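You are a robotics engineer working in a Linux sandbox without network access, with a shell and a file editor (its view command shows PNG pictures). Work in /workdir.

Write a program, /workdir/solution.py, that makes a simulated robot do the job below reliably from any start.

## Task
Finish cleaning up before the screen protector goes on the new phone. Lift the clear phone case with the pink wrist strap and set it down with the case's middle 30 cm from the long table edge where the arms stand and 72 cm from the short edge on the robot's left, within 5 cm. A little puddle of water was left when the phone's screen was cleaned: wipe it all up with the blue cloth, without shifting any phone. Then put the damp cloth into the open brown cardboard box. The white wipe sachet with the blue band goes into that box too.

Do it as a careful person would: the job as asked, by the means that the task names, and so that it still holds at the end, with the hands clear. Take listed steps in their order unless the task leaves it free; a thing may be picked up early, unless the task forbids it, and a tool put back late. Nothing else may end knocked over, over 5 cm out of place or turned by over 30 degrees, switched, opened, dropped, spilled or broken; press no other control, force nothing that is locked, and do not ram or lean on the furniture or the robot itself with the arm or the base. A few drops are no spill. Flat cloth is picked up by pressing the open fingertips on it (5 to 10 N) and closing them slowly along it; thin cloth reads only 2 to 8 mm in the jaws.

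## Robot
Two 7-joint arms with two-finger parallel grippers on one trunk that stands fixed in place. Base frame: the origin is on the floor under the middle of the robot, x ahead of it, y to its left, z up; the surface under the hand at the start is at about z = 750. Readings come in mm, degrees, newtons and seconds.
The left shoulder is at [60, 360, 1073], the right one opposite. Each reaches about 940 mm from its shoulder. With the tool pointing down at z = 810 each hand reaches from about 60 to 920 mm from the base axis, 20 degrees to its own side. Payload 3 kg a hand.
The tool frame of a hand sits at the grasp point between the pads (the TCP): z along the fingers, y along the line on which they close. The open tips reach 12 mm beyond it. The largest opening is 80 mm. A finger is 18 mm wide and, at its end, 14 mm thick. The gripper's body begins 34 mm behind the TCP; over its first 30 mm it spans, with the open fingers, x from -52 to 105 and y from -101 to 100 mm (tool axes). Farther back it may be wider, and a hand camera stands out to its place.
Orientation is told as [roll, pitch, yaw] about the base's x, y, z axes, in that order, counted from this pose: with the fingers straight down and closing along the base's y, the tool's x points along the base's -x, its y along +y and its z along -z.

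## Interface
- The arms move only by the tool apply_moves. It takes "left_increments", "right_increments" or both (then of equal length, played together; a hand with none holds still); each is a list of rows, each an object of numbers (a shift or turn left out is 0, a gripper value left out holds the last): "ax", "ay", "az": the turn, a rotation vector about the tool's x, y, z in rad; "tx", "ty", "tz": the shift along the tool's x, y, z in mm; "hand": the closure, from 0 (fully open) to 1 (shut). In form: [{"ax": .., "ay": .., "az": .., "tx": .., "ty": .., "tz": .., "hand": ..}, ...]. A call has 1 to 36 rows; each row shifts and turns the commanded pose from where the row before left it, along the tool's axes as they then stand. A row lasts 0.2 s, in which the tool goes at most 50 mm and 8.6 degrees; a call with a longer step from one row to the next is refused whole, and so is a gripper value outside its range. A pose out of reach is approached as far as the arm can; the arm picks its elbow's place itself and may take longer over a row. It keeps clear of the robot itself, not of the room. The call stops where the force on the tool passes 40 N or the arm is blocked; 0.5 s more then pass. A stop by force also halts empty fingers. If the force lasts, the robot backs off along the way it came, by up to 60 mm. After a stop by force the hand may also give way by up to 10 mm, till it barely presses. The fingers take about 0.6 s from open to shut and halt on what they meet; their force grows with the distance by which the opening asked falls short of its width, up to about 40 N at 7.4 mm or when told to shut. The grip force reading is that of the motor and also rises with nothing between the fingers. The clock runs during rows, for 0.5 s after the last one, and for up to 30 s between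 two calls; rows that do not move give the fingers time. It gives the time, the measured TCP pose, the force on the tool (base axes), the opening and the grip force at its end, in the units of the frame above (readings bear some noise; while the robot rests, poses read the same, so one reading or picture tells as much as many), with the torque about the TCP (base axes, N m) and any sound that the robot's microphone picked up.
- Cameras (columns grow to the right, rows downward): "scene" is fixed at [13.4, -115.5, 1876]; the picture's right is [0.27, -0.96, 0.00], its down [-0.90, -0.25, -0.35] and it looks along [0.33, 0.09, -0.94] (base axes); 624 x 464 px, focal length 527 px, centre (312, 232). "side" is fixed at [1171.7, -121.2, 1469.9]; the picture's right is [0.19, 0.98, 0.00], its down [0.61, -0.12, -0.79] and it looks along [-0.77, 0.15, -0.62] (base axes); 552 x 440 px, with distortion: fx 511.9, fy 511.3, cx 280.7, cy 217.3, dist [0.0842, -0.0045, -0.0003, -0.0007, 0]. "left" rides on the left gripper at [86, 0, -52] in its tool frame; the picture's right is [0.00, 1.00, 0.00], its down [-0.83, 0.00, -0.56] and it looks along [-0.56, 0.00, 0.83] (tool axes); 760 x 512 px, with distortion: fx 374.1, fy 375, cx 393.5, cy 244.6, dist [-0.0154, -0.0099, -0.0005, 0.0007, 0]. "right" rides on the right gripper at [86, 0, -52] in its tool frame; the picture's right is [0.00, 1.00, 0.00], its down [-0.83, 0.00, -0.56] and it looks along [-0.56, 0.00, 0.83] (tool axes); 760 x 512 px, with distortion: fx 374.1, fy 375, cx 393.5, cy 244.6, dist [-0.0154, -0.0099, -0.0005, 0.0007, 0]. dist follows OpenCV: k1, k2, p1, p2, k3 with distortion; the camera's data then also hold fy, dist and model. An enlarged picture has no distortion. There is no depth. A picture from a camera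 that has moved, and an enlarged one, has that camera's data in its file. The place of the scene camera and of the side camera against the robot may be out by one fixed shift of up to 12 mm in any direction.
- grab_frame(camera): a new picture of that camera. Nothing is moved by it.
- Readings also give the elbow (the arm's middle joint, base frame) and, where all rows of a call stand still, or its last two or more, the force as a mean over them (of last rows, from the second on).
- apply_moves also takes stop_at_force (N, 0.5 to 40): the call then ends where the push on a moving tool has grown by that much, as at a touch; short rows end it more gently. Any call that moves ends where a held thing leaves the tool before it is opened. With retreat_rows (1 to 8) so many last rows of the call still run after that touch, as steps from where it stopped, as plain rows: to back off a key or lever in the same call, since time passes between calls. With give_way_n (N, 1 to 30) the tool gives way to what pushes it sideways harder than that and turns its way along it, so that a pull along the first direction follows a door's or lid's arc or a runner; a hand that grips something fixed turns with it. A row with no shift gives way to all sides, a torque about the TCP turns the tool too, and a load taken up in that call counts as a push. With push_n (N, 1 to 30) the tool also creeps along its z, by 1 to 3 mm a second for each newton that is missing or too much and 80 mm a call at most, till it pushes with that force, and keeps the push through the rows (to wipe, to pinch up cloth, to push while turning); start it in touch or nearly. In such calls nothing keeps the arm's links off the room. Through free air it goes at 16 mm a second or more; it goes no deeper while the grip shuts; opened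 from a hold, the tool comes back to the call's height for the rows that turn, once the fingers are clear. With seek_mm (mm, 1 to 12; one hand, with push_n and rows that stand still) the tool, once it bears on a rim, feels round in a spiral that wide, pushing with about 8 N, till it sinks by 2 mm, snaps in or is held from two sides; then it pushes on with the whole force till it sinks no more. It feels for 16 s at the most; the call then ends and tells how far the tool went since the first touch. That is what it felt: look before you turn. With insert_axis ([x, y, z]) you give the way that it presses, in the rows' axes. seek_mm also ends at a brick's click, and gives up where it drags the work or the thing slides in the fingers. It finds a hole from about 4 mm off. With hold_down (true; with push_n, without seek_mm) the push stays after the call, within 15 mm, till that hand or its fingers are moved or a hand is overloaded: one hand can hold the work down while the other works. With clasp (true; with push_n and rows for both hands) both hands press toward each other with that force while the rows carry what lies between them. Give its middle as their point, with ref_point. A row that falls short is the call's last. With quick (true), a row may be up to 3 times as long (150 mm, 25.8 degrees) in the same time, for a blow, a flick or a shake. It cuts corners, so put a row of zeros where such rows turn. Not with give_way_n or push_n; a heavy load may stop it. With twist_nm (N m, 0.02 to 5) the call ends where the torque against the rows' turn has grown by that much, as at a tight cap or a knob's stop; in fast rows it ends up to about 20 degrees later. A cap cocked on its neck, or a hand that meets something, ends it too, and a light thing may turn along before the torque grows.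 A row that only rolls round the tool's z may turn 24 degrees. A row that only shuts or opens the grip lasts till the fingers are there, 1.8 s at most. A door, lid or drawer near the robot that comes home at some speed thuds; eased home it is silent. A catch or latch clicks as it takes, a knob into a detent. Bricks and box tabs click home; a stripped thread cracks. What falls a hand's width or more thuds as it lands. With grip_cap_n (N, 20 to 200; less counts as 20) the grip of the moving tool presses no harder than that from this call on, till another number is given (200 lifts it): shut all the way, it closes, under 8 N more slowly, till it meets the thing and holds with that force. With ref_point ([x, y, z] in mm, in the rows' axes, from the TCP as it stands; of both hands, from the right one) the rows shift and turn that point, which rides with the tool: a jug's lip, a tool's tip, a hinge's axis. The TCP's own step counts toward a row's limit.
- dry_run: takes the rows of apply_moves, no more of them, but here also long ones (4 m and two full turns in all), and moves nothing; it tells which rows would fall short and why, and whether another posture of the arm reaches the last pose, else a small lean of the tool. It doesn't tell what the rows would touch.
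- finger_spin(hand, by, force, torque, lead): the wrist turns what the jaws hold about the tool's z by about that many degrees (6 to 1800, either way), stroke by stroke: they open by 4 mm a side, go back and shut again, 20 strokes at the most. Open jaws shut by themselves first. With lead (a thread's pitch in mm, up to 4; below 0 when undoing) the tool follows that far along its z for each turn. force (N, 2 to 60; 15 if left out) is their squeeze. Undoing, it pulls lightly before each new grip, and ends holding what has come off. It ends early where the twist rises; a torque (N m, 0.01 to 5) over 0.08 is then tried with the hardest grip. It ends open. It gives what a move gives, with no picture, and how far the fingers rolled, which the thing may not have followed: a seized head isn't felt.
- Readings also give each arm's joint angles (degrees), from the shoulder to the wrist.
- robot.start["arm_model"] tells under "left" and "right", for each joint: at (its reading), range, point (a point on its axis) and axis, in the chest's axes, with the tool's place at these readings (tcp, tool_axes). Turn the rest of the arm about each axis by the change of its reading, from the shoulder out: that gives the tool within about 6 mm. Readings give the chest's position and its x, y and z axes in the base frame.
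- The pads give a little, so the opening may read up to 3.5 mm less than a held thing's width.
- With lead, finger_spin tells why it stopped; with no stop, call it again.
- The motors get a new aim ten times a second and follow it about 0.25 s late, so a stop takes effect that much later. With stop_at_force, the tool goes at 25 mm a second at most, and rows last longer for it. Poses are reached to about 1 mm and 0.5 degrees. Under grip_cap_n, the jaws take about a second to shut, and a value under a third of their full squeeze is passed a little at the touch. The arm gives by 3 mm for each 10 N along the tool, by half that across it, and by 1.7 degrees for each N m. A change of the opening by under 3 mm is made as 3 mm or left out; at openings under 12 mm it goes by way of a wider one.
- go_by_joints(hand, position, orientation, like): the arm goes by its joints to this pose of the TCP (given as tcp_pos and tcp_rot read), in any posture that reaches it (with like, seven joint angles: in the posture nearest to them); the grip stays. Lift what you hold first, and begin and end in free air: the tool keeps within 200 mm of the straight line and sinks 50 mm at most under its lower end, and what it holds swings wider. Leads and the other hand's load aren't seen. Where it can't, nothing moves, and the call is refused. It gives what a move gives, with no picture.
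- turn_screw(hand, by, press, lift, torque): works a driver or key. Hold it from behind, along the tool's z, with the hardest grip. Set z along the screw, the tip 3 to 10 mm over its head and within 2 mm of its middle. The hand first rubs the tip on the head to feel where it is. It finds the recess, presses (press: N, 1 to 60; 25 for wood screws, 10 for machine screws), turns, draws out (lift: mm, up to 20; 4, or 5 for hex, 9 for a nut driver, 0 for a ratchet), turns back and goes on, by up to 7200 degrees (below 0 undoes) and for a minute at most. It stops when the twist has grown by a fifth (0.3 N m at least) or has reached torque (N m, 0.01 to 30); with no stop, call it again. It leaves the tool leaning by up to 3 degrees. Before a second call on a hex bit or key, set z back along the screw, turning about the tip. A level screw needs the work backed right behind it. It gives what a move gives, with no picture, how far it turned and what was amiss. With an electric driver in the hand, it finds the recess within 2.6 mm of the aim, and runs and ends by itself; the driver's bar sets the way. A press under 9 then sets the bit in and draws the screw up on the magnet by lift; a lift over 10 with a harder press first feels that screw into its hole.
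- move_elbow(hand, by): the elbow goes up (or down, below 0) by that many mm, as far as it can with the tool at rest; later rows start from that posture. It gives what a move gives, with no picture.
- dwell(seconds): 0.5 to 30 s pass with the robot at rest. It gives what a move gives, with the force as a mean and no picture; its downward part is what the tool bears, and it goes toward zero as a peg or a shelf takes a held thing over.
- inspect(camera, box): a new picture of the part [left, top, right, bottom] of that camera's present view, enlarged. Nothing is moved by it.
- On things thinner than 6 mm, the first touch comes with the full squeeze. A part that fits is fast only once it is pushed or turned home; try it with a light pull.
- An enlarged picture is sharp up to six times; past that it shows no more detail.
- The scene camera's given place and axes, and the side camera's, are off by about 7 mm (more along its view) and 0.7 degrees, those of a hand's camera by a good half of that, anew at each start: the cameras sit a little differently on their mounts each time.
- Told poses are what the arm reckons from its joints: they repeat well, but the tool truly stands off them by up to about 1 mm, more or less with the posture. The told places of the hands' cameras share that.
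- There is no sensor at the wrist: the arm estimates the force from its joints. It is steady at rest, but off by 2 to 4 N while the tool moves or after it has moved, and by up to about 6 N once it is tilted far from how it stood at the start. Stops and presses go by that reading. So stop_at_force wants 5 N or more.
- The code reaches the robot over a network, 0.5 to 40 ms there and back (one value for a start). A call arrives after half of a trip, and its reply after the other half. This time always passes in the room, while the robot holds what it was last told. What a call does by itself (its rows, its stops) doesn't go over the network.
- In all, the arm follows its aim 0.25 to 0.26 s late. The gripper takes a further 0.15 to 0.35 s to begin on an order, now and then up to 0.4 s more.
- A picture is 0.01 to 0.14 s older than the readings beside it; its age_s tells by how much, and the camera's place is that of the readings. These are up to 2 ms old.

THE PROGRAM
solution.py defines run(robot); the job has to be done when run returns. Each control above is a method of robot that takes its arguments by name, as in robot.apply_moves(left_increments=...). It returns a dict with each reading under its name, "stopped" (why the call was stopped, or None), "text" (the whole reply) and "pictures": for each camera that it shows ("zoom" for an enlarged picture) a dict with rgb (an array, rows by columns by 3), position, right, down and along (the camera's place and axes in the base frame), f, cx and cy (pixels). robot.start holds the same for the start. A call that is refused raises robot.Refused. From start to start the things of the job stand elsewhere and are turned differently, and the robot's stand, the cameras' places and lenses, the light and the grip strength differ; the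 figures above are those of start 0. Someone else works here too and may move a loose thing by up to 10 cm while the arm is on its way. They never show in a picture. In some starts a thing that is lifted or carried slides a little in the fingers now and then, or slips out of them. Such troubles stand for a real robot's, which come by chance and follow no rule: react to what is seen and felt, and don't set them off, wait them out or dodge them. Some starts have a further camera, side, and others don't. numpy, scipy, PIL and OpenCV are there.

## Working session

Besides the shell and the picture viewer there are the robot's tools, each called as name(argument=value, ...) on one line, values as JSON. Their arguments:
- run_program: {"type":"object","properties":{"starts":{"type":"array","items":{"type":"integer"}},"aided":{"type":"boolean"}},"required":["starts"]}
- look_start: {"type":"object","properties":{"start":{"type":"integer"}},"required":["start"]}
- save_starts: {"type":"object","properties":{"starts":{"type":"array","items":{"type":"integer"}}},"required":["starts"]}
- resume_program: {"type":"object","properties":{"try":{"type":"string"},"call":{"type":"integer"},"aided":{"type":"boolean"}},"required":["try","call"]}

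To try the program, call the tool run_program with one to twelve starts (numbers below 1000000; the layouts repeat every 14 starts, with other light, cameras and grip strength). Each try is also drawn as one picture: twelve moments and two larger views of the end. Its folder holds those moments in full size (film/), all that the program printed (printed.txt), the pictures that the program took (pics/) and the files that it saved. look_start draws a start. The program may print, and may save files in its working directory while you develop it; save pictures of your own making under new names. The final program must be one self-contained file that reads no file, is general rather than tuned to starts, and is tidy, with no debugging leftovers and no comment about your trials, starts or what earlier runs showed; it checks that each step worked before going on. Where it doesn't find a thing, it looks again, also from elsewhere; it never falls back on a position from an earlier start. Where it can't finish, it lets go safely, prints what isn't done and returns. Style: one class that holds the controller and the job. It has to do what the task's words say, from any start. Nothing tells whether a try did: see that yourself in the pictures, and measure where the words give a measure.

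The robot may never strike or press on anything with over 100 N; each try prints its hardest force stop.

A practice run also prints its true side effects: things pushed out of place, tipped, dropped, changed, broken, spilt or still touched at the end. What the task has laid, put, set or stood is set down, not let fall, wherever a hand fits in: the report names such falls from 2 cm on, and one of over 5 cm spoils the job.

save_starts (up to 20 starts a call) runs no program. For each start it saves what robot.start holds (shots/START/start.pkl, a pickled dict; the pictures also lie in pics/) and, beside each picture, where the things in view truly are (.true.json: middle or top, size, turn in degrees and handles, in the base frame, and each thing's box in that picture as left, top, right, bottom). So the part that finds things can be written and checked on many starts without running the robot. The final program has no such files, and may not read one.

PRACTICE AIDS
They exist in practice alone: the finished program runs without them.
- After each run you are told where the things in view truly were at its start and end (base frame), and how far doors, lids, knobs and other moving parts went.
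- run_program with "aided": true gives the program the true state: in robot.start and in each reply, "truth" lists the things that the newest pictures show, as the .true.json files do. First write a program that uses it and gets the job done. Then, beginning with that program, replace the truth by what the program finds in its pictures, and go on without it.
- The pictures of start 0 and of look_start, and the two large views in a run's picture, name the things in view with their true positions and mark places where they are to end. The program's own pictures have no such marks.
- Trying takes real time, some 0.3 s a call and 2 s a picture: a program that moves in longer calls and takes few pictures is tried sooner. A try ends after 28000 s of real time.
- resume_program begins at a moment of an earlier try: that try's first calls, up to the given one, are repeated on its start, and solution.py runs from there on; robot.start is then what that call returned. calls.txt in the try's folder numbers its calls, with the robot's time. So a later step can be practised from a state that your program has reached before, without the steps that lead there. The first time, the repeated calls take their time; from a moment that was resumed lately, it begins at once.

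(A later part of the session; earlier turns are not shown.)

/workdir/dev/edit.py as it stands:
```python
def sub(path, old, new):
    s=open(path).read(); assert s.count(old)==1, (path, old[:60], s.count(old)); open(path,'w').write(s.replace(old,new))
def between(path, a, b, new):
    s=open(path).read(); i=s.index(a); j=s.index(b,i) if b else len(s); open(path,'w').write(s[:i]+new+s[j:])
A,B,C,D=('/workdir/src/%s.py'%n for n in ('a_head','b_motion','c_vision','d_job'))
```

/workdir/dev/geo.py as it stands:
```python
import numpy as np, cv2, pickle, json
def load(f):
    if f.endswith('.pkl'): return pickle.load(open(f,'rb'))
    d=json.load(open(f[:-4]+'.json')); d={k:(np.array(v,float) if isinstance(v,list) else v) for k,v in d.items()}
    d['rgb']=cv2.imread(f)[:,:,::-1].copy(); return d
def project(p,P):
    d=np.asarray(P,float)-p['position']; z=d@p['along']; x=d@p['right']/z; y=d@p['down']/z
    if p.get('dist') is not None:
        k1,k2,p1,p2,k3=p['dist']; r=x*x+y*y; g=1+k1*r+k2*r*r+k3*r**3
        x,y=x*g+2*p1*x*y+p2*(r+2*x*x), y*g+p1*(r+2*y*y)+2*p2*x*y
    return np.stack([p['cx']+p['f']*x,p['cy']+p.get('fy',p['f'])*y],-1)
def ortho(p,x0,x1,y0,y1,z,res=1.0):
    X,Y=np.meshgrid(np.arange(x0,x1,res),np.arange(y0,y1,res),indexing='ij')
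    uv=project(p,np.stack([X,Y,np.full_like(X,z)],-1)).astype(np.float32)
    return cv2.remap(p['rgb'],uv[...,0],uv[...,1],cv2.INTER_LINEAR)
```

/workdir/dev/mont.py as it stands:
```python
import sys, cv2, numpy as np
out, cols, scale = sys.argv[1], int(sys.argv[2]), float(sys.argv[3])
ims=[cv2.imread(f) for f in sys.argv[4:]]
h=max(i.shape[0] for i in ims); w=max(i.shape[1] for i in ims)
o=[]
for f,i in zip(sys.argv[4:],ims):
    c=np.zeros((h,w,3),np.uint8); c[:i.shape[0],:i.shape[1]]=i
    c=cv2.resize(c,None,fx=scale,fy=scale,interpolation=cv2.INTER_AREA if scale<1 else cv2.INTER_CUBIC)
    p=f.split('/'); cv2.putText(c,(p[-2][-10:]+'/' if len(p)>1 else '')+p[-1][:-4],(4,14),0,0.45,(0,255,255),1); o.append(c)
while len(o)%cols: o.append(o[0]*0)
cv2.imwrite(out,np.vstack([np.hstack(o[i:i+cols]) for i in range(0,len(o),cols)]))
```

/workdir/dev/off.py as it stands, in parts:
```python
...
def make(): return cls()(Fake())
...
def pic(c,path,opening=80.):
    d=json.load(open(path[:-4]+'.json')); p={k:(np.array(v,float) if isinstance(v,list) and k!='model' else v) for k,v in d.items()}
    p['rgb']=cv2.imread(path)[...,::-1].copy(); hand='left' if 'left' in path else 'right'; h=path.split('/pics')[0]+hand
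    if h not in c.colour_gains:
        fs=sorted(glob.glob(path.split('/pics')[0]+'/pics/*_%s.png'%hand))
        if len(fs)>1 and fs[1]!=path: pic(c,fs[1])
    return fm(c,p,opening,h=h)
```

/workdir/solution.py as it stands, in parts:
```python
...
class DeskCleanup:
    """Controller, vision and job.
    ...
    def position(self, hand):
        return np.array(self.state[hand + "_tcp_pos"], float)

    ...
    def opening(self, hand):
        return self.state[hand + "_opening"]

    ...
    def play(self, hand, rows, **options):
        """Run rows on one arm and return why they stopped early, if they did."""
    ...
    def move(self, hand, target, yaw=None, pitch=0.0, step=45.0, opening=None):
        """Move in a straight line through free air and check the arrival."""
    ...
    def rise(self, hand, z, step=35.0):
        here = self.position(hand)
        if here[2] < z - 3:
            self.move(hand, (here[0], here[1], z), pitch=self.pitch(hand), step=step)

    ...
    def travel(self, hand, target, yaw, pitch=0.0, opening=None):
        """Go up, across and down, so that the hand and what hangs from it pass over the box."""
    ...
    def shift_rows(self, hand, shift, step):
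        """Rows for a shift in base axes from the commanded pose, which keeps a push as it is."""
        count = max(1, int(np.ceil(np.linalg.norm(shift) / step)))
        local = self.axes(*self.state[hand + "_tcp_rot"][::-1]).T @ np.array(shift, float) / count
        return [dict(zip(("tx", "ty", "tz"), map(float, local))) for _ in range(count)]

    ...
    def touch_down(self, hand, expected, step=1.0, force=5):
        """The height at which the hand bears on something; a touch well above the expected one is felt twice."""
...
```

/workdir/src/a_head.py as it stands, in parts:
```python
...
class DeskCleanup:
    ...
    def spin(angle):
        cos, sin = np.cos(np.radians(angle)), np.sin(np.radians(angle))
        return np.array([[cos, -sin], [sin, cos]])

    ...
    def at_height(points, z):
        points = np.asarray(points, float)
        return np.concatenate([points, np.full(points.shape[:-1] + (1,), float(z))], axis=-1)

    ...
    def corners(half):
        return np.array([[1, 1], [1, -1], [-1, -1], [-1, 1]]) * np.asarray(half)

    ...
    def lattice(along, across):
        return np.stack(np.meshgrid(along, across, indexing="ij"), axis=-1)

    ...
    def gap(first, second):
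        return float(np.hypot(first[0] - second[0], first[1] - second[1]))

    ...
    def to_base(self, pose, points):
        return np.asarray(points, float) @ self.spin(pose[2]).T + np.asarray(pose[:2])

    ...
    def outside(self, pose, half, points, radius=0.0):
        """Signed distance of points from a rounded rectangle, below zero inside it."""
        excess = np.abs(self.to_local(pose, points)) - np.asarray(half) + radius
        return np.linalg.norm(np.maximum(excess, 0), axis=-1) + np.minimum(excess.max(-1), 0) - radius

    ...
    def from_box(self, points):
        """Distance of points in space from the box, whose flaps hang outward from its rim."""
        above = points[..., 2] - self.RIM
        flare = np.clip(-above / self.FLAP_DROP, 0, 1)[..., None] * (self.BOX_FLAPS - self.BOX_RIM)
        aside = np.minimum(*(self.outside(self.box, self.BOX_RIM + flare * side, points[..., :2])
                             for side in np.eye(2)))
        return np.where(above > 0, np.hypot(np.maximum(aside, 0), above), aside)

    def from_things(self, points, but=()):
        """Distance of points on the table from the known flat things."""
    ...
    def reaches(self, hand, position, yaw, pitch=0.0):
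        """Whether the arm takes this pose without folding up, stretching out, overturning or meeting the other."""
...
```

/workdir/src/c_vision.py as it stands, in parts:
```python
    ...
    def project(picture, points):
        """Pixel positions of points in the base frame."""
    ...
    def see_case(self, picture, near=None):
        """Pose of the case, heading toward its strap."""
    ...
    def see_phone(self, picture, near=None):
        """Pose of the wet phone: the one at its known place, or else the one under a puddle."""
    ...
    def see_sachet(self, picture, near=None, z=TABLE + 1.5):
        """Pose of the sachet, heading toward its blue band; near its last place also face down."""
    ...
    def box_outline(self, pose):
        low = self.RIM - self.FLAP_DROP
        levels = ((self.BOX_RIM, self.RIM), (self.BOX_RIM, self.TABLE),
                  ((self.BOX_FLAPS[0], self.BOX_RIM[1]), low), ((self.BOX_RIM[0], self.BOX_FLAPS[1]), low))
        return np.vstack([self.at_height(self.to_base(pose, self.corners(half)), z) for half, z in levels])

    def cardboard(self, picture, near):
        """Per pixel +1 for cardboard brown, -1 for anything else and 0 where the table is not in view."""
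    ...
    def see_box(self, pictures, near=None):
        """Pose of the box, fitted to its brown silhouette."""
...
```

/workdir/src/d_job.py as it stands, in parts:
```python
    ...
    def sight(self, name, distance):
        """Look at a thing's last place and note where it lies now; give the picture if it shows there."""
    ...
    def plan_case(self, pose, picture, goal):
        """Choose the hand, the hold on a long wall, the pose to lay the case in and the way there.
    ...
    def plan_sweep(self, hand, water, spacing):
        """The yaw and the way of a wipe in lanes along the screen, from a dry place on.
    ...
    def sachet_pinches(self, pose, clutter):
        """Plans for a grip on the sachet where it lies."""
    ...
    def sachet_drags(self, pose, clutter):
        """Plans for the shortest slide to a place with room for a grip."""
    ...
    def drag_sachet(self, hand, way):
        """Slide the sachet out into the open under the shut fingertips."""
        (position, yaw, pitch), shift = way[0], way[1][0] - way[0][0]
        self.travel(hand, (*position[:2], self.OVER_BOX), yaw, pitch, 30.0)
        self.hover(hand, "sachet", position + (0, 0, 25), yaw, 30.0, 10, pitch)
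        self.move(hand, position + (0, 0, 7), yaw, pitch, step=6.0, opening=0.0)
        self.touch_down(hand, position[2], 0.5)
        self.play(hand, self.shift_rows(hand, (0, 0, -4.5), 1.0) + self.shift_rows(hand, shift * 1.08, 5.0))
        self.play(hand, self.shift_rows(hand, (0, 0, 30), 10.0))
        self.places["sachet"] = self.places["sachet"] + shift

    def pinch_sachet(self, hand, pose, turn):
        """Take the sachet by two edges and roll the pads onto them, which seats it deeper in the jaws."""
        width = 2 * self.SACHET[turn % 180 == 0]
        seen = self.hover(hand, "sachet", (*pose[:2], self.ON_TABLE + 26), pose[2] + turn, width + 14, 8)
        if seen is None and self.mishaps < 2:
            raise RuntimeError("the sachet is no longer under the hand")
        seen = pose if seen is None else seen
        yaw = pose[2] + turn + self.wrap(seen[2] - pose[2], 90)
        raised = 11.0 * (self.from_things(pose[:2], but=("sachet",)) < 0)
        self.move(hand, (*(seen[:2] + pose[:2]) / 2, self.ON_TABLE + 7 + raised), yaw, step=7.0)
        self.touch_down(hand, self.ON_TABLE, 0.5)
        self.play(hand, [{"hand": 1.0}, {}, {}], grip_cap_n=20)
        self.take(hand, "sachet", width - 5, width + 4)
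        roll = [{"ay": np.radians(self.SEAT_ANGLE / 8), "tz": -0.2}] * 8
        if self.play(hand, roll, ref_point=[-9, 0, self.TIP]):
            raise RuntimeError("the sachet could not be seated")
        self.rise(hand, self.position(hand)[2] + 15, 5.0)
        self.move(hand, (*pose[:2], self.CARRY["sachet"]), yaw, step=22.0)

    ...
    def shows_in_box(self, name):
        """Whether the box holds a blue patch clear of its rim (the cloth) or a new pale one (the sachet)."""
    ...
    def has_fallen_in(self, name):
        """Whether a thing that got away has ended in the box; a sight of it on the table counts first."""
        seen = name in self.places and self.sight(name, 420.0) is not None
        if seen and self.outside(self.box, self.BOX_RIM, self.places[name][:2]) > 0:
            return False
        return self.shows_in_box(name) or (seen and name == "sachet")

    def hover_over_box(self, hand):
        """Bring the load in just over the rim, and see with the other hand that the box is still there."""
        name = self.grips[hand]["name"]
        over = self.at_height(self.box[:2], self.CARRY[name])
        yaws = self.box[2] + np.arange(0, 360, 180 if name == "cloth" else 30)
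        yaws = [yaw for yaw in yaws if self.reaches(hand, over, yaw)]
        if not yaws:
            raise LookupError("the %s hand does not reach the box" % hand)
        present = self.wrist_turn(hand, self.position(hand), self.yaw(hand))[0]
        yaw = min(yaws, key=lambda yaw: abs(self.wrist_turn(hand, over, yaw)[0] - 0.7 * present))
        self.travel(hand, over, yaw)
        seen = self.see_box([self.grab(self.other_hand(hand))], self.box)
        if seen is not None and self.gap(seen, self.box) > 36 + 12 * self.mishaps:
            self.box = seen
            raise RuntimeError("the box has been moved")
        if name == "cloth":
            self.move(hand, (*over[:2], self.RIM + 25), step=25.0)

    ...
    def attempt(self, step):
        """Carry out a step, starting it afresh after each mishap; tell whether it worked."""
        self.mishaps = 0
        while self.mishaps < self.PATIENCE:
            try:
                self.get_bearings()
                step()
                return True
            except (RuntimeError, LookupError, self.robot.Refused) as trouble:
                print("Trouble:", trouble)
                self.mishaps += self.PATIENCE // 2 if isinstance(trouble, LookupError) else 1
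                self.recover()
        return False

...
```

```bash
cd /workdir && cat > dev/t34.py <<'E'
import sys; sys.path.insert(0,'dev')
from off import *
c=make(); c.table=np.array([250,400,0.])
ims=[]
def draw(p,pts,col,im):
    cv2.polylines(im,[np.round(c.project(p,pts)).astype(np.int32)],True,col,1)
d='runs/042_start416/pics/'
p=pic(c,d+'132_right.png',68); im=np.uint8(255*(p['rgb']/255)**0.7)[...,::-1].copy()
print(p['position'],c.see_sachet(p,np.array([277,91,170.])))
draw(p,c.at_height(c.to_base((277,91,170),c.corners(c.SACHET)),751.5),(0,0,255),im); ims.append(im)
p=pic(c,d+'089_right.png',2); im=np.uint8(255*(p['rgb']/255)**0.7)[...,::-1].copy()
print(p['position'],c.see_phone(p,np.array([450,100,0.])))
draw(p,c.at_height(c.to_base((450,100,0),c.corners(c.PHONE)),760),(0,0,255),im); ims.append(im)
for f in ('054_right.png','057_right.png'):
    p=pic(c,d+f); print(p['position'],p['right'],c.see_case(p,np.array([531,-312,-150.])))
c.table=np.array([200,350,0.]); d='runs/042_start421/pics/'
p=pic(c,d+'117_left.png'); im=np.uint8(255*(p['rgb']/255)**0.7)[...,::-1].copy()
near=np.array([576,-121,90.5]); b=c.see_box([p],near); print(b)
for q,col in ((near,(0,0,255)),(b,(0,255,0))):
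    cv2.polylines(im,[cv2.convexHull(np.round(c.project(p,c.box_outline(q))).astype(np.int32))],True,col,1)
ims.append(im); ims.append(cv2.cvtColor(np.uint8(127+127*c.cardboard(p,near)),cv2.COLOR_GRAY2BGR))
cv2.imwrite('view/m1.png',np.vstack([np.hstack(ims[:2]),np.hstack(ims[2:])]))
E
python3 dev/t34.py
```

```text
[363.2  77.9 840.2] (np.float32(0.6381165), array([262. ,  98. , 168.5]))
[344.6 250.9 991.5] (np.float32(0.49499547), array([445. ,  96. ,  -0.5]))
[ 528.5 -312.  1040.7] [ 0.0025  1.     -0.0017] (np.float32(0.9358683), array([ 534. , -310. , -150.8]))
[ 533.5 -309.5 1039.2] [-1.     -0.0022  0.0018] (np.float32(0.9268576), array([ 529. , -308. , -150.8]))
[562.  -74.   88.5]
```

View /workdir/view/m1.png

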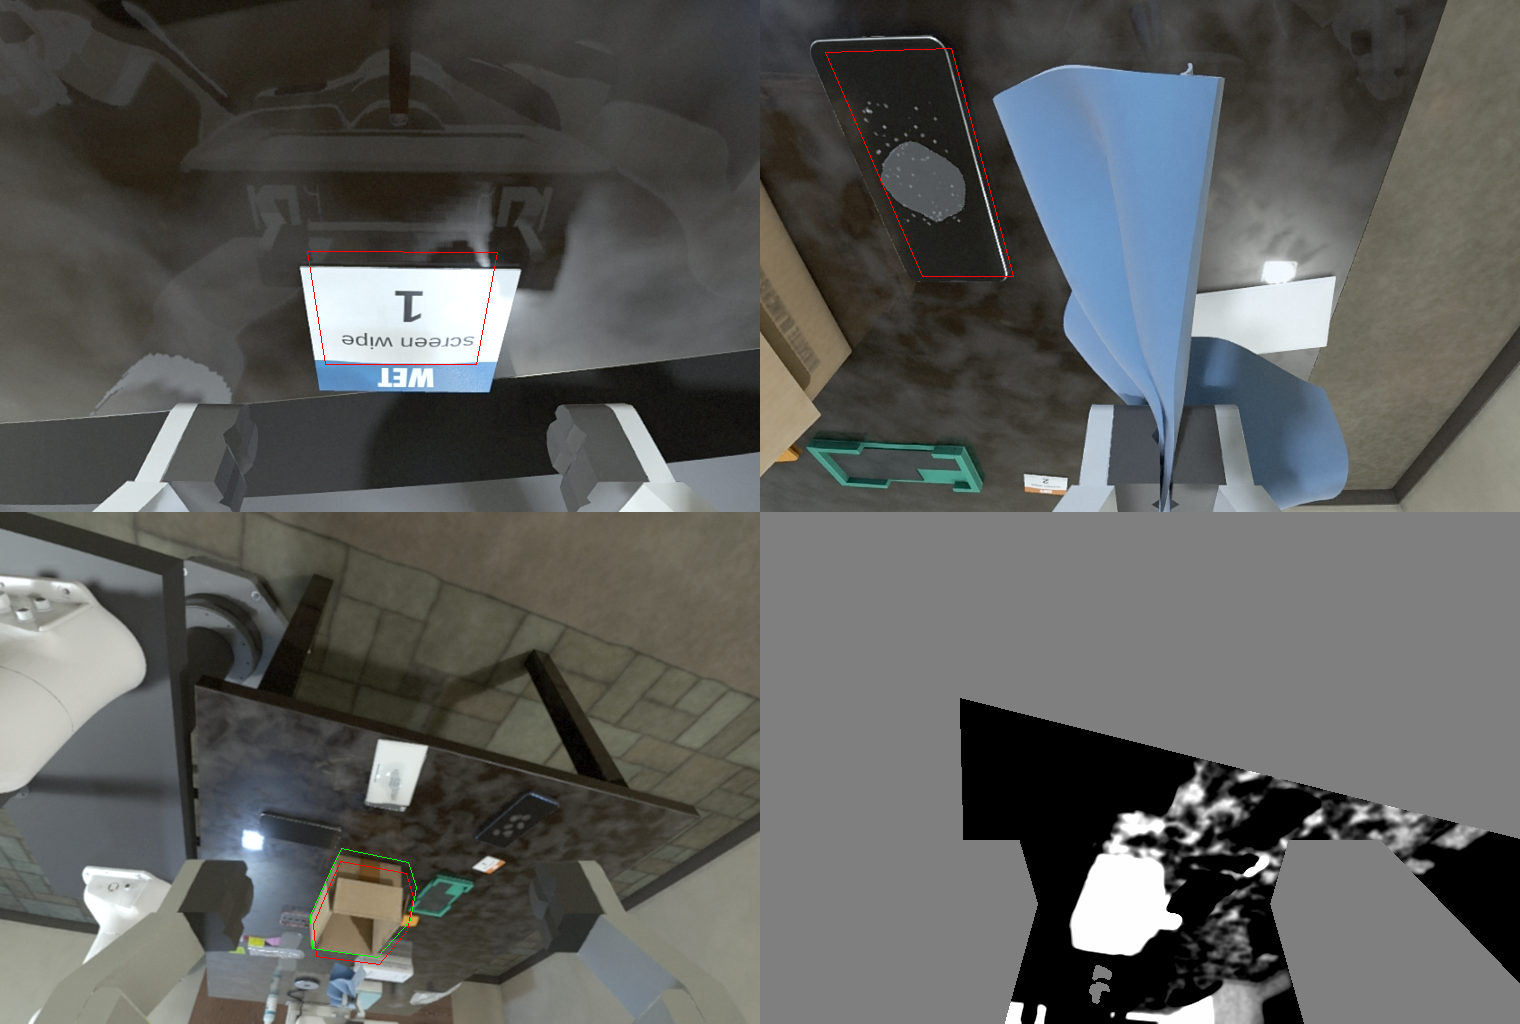

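```bash
cd /workdir && python3 - <<'E'
exec(open('dev/edit.py').read())
sub(D,'''        seen = name in self.places and self.sight(name, 420.0) is not None
''','''        inside = self.shows_in_box(name)
        seen = name in self.places and self.sight(name, 420.0) is not None
''')
sub(D,'''        return self.shows_in_box(name) or (seen and name == "sachet")''','''        return inside or (seen and name == "sachet")''')
sub(D,'self.gap(seen, self.box) > 36 + 12 * self.mishaps','self.gap(seen, self.box) > 42 + 12 * self.mishaps')
sub(D,'pose[2] + turn, width + 14, 8)','pose[2] + turn, width + 14, 15)')
sub(D,'yaw, 30.0, 10, pitch)','yaw, 30.0, 15, pitch)')
E
grep -h "play.*case slipped" runs/*/trace.txt | sed 's/.*fingers.) //' | python3 -c "
import sys
for l in sys.stdin:
    try: d=eval(l)
    except: continue
    print([v[0] for v in d.values() if v[1]<10],end=' ')"; grep -l "case slipped" runs/*/printed.txt | tr '\n' ' '; grep -n -A22 'case slipped' runs/042_start415/trace.txt | cut -c1-150 | head -24
```

```text
[[266.9, -148.6, 915.7]] [[459.3, -299.7, 839.5]] [[627.9, 172.8, 914.7]] [[404.1, -269.1, 903.6]] [[576.9, 174.2, 794.9]] [[576.7, 174.6, 911.0]] [[597.1, 362.9, 904.0]] [[617.3, 100.2, 916.3]] [[579.2, 175.1, 794.0]] [[577.2, 174.7, 922.1]] [[580.1, 158.3, 794.3]] [[628.7, 174.5, 865.3]] runs/019_start9/printed.txt runs/020_start10/printed.txt runs/023_start10/printed.txt runs/023_start11/printed.txt runs/023_start12/printed.txt runs/023_start9/printed.txt runs/027_start2/printed.txt runs/027_start6/printed.txt runs/028_start208/printed.txt runs/040_start408/printed.txt runs/042_start415/printed.txt runs/042_start417/printed.txt 11:68 ! play RuntimeError('the case slipped out of the fingers') {'left': ([409.3, 628.6, 1169.4], 80.0), 'right': ([577.2, 174.7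, 922.1], 0.0)}
12:68 ! move RuntimeError('the case slipped out of the fingers') 
13-     at [577.2, 174.7, 922.1] [0.0, 0.0, -42.8] aim ((576.9,174.3,922.0)) J [28, 48, 26, 74, -21, 63, 99] 
14-77 find(case) -> ([572.2, 217.7, -40.6],pic)
15-84 plan_case (right,[45.0, -39.5],0,[500.0, -370.0, -20.0])
16-91 hover(right,case) -> [577.2, 215.7, -41.2]
17-100 touch_down -> 762.4 F[-1.2, -0.6, 3.3] z762.4
18-    J [30, 60, 21, 76, -24, 49, 97]
19-104 take(right,case) -> None open 1.3
20:107 ! play RuntimeError('the case slipped out of the fingers') {'left': ([409.9, 630.6, 1169.7], 80.0), 'right': ([580.1, 158.3, 794.3], 0.0)}
21:107 ! move RuntimeError('the case slipped out of the fingers') 
22-     at [580.1, 158.3, 794.3] [-0.4, -0.1, -40.2] aim ((580.5,158.2,794.9)) J [29, 57, 21, 76, -23, 52, 96] 
23-122 find(case) -> ([571.1, 217.3, -37.8],pic)
24-129 plan_case (right,[45.0, -39.5],0,[500.0, -370.0, -20.0])
25-137 hover(right,case) -> [577.1, 215.3, -38.2]
26-146 touch_down -> 762.6 F[0.0, 0.5, 1.8] z762.6
27-    J [30, 60, 20, 75, -23, 49, 94]
28-149 take(right,case) -> None open 1.3
29-174 touch_down -> 762.5 F[-0.3, 0.1, 3.2] z762.5
30-186 calibrate(right) -> pic err [0.0, -2.0]
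31-186 find(case) -> ([500.0, -370.0, -20.0],pic)
32-194 find(phone) -> ([399.5, 49.6, 0.1],pic)
33-196 find(cloth) -> ([342.5, 217.5, 3.6],pic)
34-201 workable ('right', '([342.5, 217.5, 762.0],93.6,0.0)', '([342.5, 217.5, 762.0],93.6,0.0)')
```

```bash
cd /workdir && python3 - <<'E'
exec(open('dev/edit.py').read())
sub(D,'''            except (RuntimeError, LookupError, self.robot.Refused) as trouble:
                print("Trouble:", trouble)''','''            except (RuntimeError, LookupError, ValueError, cv2.error, self.robot.Refused) as trouble:
                print("Trouble:", trouble)''')
E
cat > dev/t35.py <<'E'
import sys,re; sys.path.insert(0,'dev')
from off import *
from multiprocessing import Pool
clut={'mask':np.zeros((2,2),bool),'origin':np.zeros(2)}
def plan(c,s):
    out=[]
    for _ in range(3):
        c.places['sachet']=s
        p=sorted(c.sachet_pinches(s,clut),key=lambda p:p[0])
        if p: return out+['p%s'%p[0][1][0]],p[0][1]
        p=sorted(c.sachet_drags(s,clut),key=lambda p:p[0])
        if not p: return out+['NONE'],None
        sh=p[0][2][1][0]-p[0][2][0][0]; out.append('d%s'%(p[0][1][0])); s=s+sh
    return out+['NONE'],None
def one(k):
    cv2.setNumThreads(1); rng=np.random.default_rng(k); c=make()
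    t=np.array([rng.choice([200,250]),rng.choice([350,400,450])]); c.table=np.array([*t,0.])
    c.clutter=clut; c.see_clutter=lambda *a: clut; c.can_follow=lambda *a: True
    phone=np.array([t[0]+200,t[1]-300,0.]); goal=t+(300,-720)
    while True:
        c.box=np.array([*(t+(373,-470)+rng.uniform((-125,-60),(50,60))),rng.choice([0,90])+rng.uniform(-15,15)])
        outline=c.to_base(phone,c.lattice(np.linspace(-81,81,9),(-37,37)).reshape(-1,2))
        if c.from_box(c.at_height(outline,750)).min()>15 and c.from_box(c.at_height(goal,750))>55: break
    c.places={'phone':phone,'case':np.array([t[0]+372,t[1]-116,-43.]),'cloth':np.array([t[0]+144,t[1]-132,3.])}
    while True:
        s=np.array([*(t+(120,-520)+rng.uniform((-95,-220),(140,220))),rng.uniform(0,360)])
        if c.outside(c.box,c.BOX_RIM,s[:2])>45 and c.from_things(s[:2])>40 and c.gap(s,goal)>110: break
    c.places['sachet']=s
    txt='%d T%s B%s S%s:'%(k,t.tolist(),np.round(c.box-(*t,0)).astype(int).tolist(),np.round(s-(*t,0)).astype(int).tolist()); bad=False
    try:
        for n in range(3):
            hand,hold,flip,target,way=c.plan_case(c.places['case'],None,goal); c.places['case']=target
            txt+=' case-%s %d'%(hand[0],c.gap(target,goal))
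            room=min(c.outside(c.box,c.BOX_RIM,c.to_base((*(np.array(p[:2])-c.spin(y-flip)@hold),y-flip),c.corners(c.CASE))).min() for p,y,_ in way)
            ok=all(c.reaches(hand,p,y) for p,y,_ in way)
            if room<10 or not ok: bad=True; txt+='(room %d reach %s)'%(room,ok)
            if c.gap(target,goal)<30: break
        else: bad=True
    except LookupError as e: txt+=' CASE '+str(e); bad=True
    g=c.lattice(np.arange(-50,51,2.),np.arange(-26,27,2.)).reshape(-1,2); g=g[((g/(50,26))**2).sum(1)<1]
    try:
        yaw,way=c.plan_sweep('right',g,12.0); P=c.to_base(phone,g)
        pts=np.vstack([np.linspace(a,b,20) for a,b in zip(way[:-1],way[1:])])[:,:2]
        miss=np.linalg.norm(P[:,None]-pts,axis=-1).min(1).max(); txt+=' miss %d'%miss; bad|=miss>16
    except LookupError as e: txt+=' SWEEP '+str(e); bad=True
    del c.places['cloth']
    r,h=plan(c,s); txt+=' '+'-'.join(r); bad|=h is None
    for hand,name in (('right','cloth'),(h or 'left','sachet')):
        over=c.at_height(c.box[:2],c.CARRY[name])
        if not any(c.reaches(hand,over,y) for y in c.box[2]+np.arange(0,360,180 if name=='cloth' else 30)): txt+=' NOBOX'+name; bad=True
    return bad,txt.replace(', ',',')
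with Pool(2) as P:
    n=0
    for bad,s in P.imap(one,range(int(sys.argv[1]),int(sys.argv[2]))):
        n+=1
        if bad or n<4: print('BAD' if bad else 'ok',s,flush=True)
print(n)
E
time timeout 560 python3 dev/t35.py 0 90
```

```text
ok 0 T[250,400] B[295,-525,9] S[26,-363,12]: case-l 172 case-r 0 miss 6 pr
ok 1 T[200,400] B[414,-513,84] S[154,-728,271]: case-l 0 miss 6 pr
ok 2 T[250,350] B[375,-507,-13] S[90,-451,202]: case-l 60 case-r 0 miss 6 pl
BAD 6 T[200,400] B[308,-486,105] S[185,-686,19]: case-l 7 miss 21 dr-pl
BAD 8 T[250,350] B[421,-492,101] S[117,-547,134]: case-l 51 case-r 0 miss 6 pl NOBOXsachet
BAD 12 T[250,350] B[414,-507,-5] S[79,-445,41]: case-l 42 case-r 0 miss 6 pl NOBOXsachet
BAD 14 T[200,450] B[311,-446,4] S[154,-405,258]: case-l 0 miss 46 dl-pl
BAD 17 T[250,450] B[316,-479,3] S[167,-703,359]: case-l 15 miss 20 pl
BAD 21 T[200,450] B[354,-445,4] S[68,-320,123]: case-l 0 miss 18 pr
BAD 24 T[200,350] B[319,-461,2] S[103,-574,63]: case-r 0 miss 18 pl
BAD 25 T[250,350] B[248,-504,75] S[70,-304,283]: case-l 291 case-r 0 miss 21 pr
BAD 29 T[250,350] B[252,-483,-4] S[31,-635,284]: case-l 166 case-r 0 miss 27 dl-pl
BAD 31 T[250,450] B[260,-449,5] S[34,-717,64]: case-l 7 miss 57 pl
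BAD 33 T[250,400] B[283,-468,-14] S[52,-589,6]: case-l 7 miss 33 pl
BAD 57 T[200,450] B[275,-478,7] S[93,-592,68]: case-l 0 miss 18 dr-pl
BAD 60 T[200,350] B[253,-523,101] S[117,-599,244]: case-r 0 miss 5 NONE
BAD 75 T[250,350] B[400,-528,100] S[30,-679,355]: case-l 81 case-r 9 miss 6 dl-pl NOBOXsachet
BAD 79 T[200,450] B[270,-473,-4] S[49,-467,184]: case-l 0 miss 29 dr-pr
BAD 83 T[250,350] B[256,-455,-5] S[32,-625,167]: case-l 166 case-r 0 miss 53 pl
BAD 86 T[250,400] B[279,-456,-4] S[120,-589,53]: case-l 7 miss 40 dr-pl
90
real	2m25.102s
user	4m32.716s
sys	0m10.484s
```

```bash
cd /workdir && grep -e plan_sweep -e check_screen -e 'touch_down' runs/040_start402/trace.txt; python3 -c "
import cv2,numpy as np
a=cv2.imread('runs/040_start402/screens.png'); b=cv2.imread('runs/040_start409/screens.png'); w=max(a.shape[1],b.shape[1])
cv2.imwrite('view/m1.png',np.vstack([np.pad(i,((0,4),(0,w-i.shape[1]),(0,0))) for i in (a,b)]))"
```

```text
53 touch_down -> 764.4 F[0.3, 0.1, 2.7] z764.4
80 touch_down -> 764.4 F[0.3, 0.6, 2.6] z764.4
129 touch_down -> 764.2 F[0.1, 3.2, 1.7] z764.2
153 check_screen -> 2406mm2 [449.8, 99.7, 0.6] 
153 plan_sweep -> (315.6,n=15) x -63..45
166 touch_down -> 774.6 F[0.3, 2.2, 0.6] z774.6
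206 check_screen -> 541mm2 [447.8, 99.7, -0.0] 
206 plan_sweep -> (315.0,n=17) x -62..47
217 touch_down -> 775.2 F[-0.3, 1.0, 2.2] z775.2
263 check_screen -> 24mm2 [448.8, 99.7, -0.0] 
263 plan_sweep -> (150.0,n=11) x -60..-10
276 touch_down -> 774.1 F[-1.8, 0.2, 1.6] z774.1
298 check_screen -> 0mm2 [448.8, 99.7, -0.0] 
338 touch_down -> 762.8 F[-0.7, 2.2, 0.2] z762.8
```

View /workdir/view/m1.png

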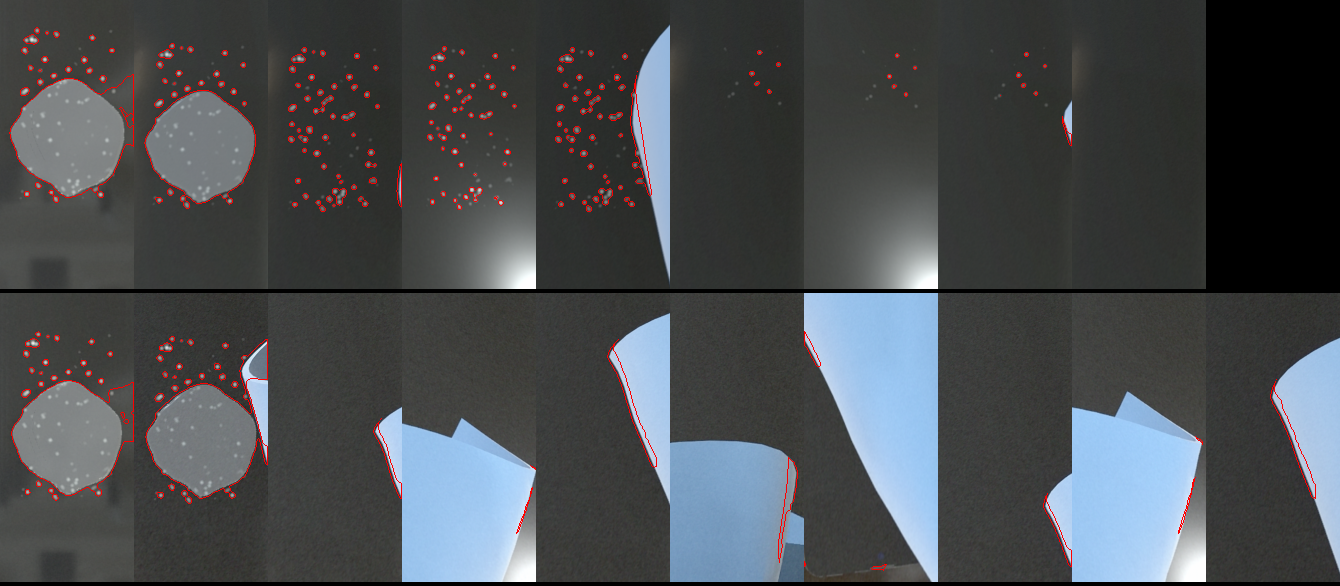

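```bash
cd /workdir && grep -n -e 'grab_frame' -e inspect runs/040_start402/calls.txt | sed -n '9,20p'; cat > dev/e17.py <<'E'


def run(robot):
    c = DeskCleanup(robot)
    c.table = np.array([250, 400, 0.]); c.box = np.array([513, -101, -5.]); c.places['phone'] = np.array([450, 100, 0.])
    c.colour_gains = {'left': np.ones(3), 'right': np.ones(3)}
    hand = 'right'; c.grips[hand] = {'name': 'cloth', 'least': 0.15, 'from': np.array([394, 268, 762.]), 'yaw': 90}
    def truth():
        t = robot.grab_frame(camera='scene').get('truth'); t = t.get('things', t) if isinstance(t, dict) else t
        t = list(t) + list(robot.grab_frame(camera='left').get('truth'))
        return [(a.get('centre'), a.get('yaw')) for a in t if a['name'] == 'new phone'][:1]
    print(truth())
    yaw = 315.0
    c.travel(hand, (400, 105, 840), yaw); c.move(hand, (400, 105, 792), yaw, step=12.0)
    z = c.touch_down(hand, 772.0); print('touch', z, c.state[hand + '_contact_force'])
    for dz in (0.5, -0.5, -0.5, -0.5, -0.5, -0.5, -0.5, -1, -1):
        c.play(hand, c.shift_rows(hand, (0, 0, dz), 1) + [{}, {}]); f0 = c.state[hand + '_contact_force']
        c.play(hand, c.shift_rows(hand, (100, 0, 0), 7.0)); f1 = c.state[hand + '_contact_force']
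        c.play(hand, c.shift_rows(hand, (0, 14, 0), 7.0) + c.shift_rows(hand, (-100, 0, 0), 7.0) + c.shift_rows(hand, (0, -14, 0), 7.0))
        print(dz, c.position(hand)[2], f0, f1, c.state[hand + '_contact_force'], c.opening(hand), truth())
    c.rise(hand, 900, 15.0)
E
cat src/[a-z]_*.py dev/e17.py > solution.py
```

```text
41:41 95.8 s grab_frame
43:43 100.3 s grab_frame
47:47 108.9 s grab_frame
48:48 109.3 s inspect
50:50 111.1 s grab_frame
56:56 122.1 s grab_frame
74:74 153.2 s grab_frame
75:75 153.8 s inspect
89:89 198.4 s grab_frame
90:90 198.8 s inspect
93:93 202.8 s grab_frame
94:94 203.1 s inspect
```

resume_program(try="040_start402", call=75, aided=true)

```text
start 402: the program ran to its end; ended at 249 s after 53 calls; force stops 0; side effects: cloth is still touched; picture: runs/043_start402/film.png
truly, at the start (base frame, mm): clear phone case middle [622.0, 284.0, 758.0], turned -133.0 degrees; clear middle patch top [550.0, -320.0, 750.0], turned -90.0 degrees; wet wipe sachet middle [277.0, 91.0, 751.0], turned 80.0 degrees; open cardboard box middle [513.0, -101.0, 815.0], turned 175.0 degrees; microfibre cloth middle [394.0, 268.0, 751.0], its own corners [[312.0, 339.0, 751.0], [324.0, 191.0, 751.0], [471.0, 199.0, 751.0], [459.0, 346.0, 751.0]], 100% lying open; paper sleeve middle [584.0, 319.0, 752.0]; screen protector middle [586.0, 304.0, 751.0], turned -170.0 degrees; backing film middle [590.0, 305.0, 751.0], turned -170.0 degrees; new phone volume up key middle [498.0, 62.0, 756.0], slid to -0.0 (shut 0.0, open 1.0); new phone volume down key middle [483.0, 62.0, 756.0], slid to -0.0 (shut 0.0, open 1.0)
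truly, at the end (base frame, mm): clear phone case middle [527.0, -314.0, 756.0], turned 120.0 degrees; clear middle patch top [550.0, -320.0, 750.0], turned -90.0 degrees; wet wipe sachet middle [277.0, 91.0, 751.0], turned 80.0 degrees; open cardboard box middle [513.0, -101.0, 815.0], turned 175.0 degrees; microfibre cloth middle [394.0, 104.0, 871.0], its own corners [[457.0, 66.0, 848.0], [362.0, 159.0, 840.0], [353.0, 122.0, 837.0], [420.0, 79.0, 825.0]], 23% lying open; new phone middle [450.0, 100.0, 755.0], turned -90.0 degrees; screen protector middle [587.0, 305.0, 751.0], turned -170.0 degrees; backing film middle [590.0, 305.0, 751.0], turned -170.0 degrees; paper sleeve middle [585.0, 320.0, 753.0]
truly, parts that move: new phone volume up key slides from 0 (shut) to 1 (open) mm: -0 at the start, -0 to -0 on the way, -0 at the end; new phone volume down key slides from 0 (shut) to 1 (open) mm: -0 at the start, -0 to -0 on the way, -0 at the end; strap collar turns from -95 (shut) to 95 (open) degrees: -0.8 at the start, -6.4 to 95 on the way, 0.1 at the end
[([450.0, 100.0, 755.0], -90.0)]
touch 774.3 [-0.2, 1.4, 2.5]
0.5 774.7 [-0.3, 1.4, 2.3] [-2.8, 0.8, 2.5] [-0.1, 3.5, 0.9] 2.3 [([450.0, 100.0, 755.0], -90.0)]
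-0.5 774.1 [-0.2, 2.8, 2.7] [-2.7, 2.0, 2.7] [-1.0, 3.0, 1.8] 2.3 [([450.0, 100.0, 755.0], -90.0)]
-0.5 773.9 [-1.1, 2.6, 3.2] [-2.8, 0.8, 4.2] [-0.1, 4.5, 3.1] 2.3 [([450.0, 100.0, 755.0], -90.0)]
-0.5 773.7 [-0.3, 4.5, 3.5] [-4.2, 3.3, 5.6] [-1.0, 3.2, 3.8] 2.3 [([450.0, 100.0, 755.0], -90.0)]
-0.5 773.6 [-1.0, 3.4, 5.7] [-3.7, 1.7, 5.3] [-0.9, 3.9, 4.5] 2.3 [([450.0, 100.0, 755.0], -90.0)]
-0.5 773.6 [-1.2, 3.9, 4.7] [-3.9, 0.4, 8.3] [0.1, 3.7, 6.3] 2.3 [([450.0, 100.0, 755.0], -90.0)]
-0.5 773.5 [0.0, 3.4, 6.3] [-4.4, 2.3, 6.3] [-1.5, 4.0, 6.7] 2.3 [([450.0, 100.0, 755.0], -90.0)]
-1 773.7 [-2.5, 3.9, 7.7] [-4.0, 1.8, 8.5] [-0.1, 4.9, 7.0] 2.3 [([450.0, 100.0, 755.0], -90.0)]
-1 773.6 [-1.5, 4.2, 9.4] [-4.7, 2.4, 10.6] [-1.0, 5.9, 9.3] 2.3 [([450.0, 100.0, 755.0], -90.0)]
```

```bash
cd /workdir && grep -l -i -e 'push_n' -e 'wipe' -e sweep dev/e*.py dev/f*.py; grep -n -i -e 'push_n' dev/e*.py | cut -c1-220; grep -h -i 'truth new phone\|phone.*centre' runs/00*/printed.txt runs/01[0-4]*/printed.txt | cut -c1-130 | sort | uniq -c | sort -rn | head; ls runs | head -30 | tr '\n' ' '; python3 dev/mont.py view/m1.png 2 0.8 $(ls runs/043_start402/pics/*left.png | tail -1)  $(ls runs/043_start402/pics/*scene.png | tail -1)
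```

```text
dev/e10.py
dev/e12.py
dev/e2.py
dev/e3.py
dev/e4.py
dev/e6.py
dev/e7.py
dev/e8.py
dev/e9.py
dev/e2.py:27:    b.do(L, [dict()] * 4, push_n=7); b.show(L, 'push')
dev/e2.py:28:    b.grip(L, 0, 15, push_n=7); b.grip(L, 0)
dev/e3.py:14:    b.go(L, [415, 150, p[2]], ori(0), step=6, push_n=3); b.pic(L, 'w3'); b.tr('new phone')
dev/e4.py:10:        b.do(Rr, [dict()] * 3, push_n=3); b.show(Rr)
dev/e7.py:9:    b.go(h, p + [-40, 0, 0], R, step=5, push_n=3); b.tr(S)
      4    truth new phone {'centre': [400.0, 150.0, 755.0], 'yaw': -90.0, 'tilt': 1, 'foot_top_z': [749.0, 761.0]}
      1 {'stopped': None, 'text': 'left hand would fall short: row 1 (row 1: the arm would meet the other arm; short by 370.0 mm and 0.0 d
      1 [{'name': 'clear phone case', 'centre': [572.0, 334.0, 758.0], 'size': [85.0, 173.0, 11.0], 'yaw': -133.0, 'tilt': 2, 'foot_top_z'
      1    truth clear phone case {'centre': [573.0, 335.0, 787.0], 'yaw': -133.0, 'tilt': 1, 'foot_top_z': [780.0, 794.0]}
      1    truth clear phone case {'centre': [572.0, 335.0, 1056.0], 'yaw': -133.0, 'tilt': 1, 'foot_top_z': [1049.0, 1063.0]}
      1    truth clear phone case {'centre': [503.0, -270.0, 772.0], 'yaw': -90.0, 'tilt': 10, 'foot_top_z': [750.0, 793.0]}
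      1    truth clear phone case {'centre': [502.0, -270.0, 779.0], 'yaw': -90.0, 'tilt': 6, 'foot_top_z': [763.0, 794.0]}
      1    truth clear phone case {'centre': [493.0, -276.0, 756.0], 'yaw': -96.0, 'tilt': 0, 'foot_top_z': [750.0, 761.0]}
      1    truth clear phone case {'centre': [478.0, -280.0, 1052.0], 'yaw': -90.0, 'tilt': 1, 'foot_top_z': [1046.0, 1059.0]}
002_start0 003_start0 004_start0 005_start0 006_start0 007_start0 008_start0 009_start2 010_start2 011_start2 012_start2 013_start2 014_start2 014_start6 015_start14 015_start15 015_start16 015_start17 015_start18 015_start19 015_start20 016_start21 016_start22 016_start23 016_start24 016_start25 016_start26 016_start27 017_start28 017_start30 
```

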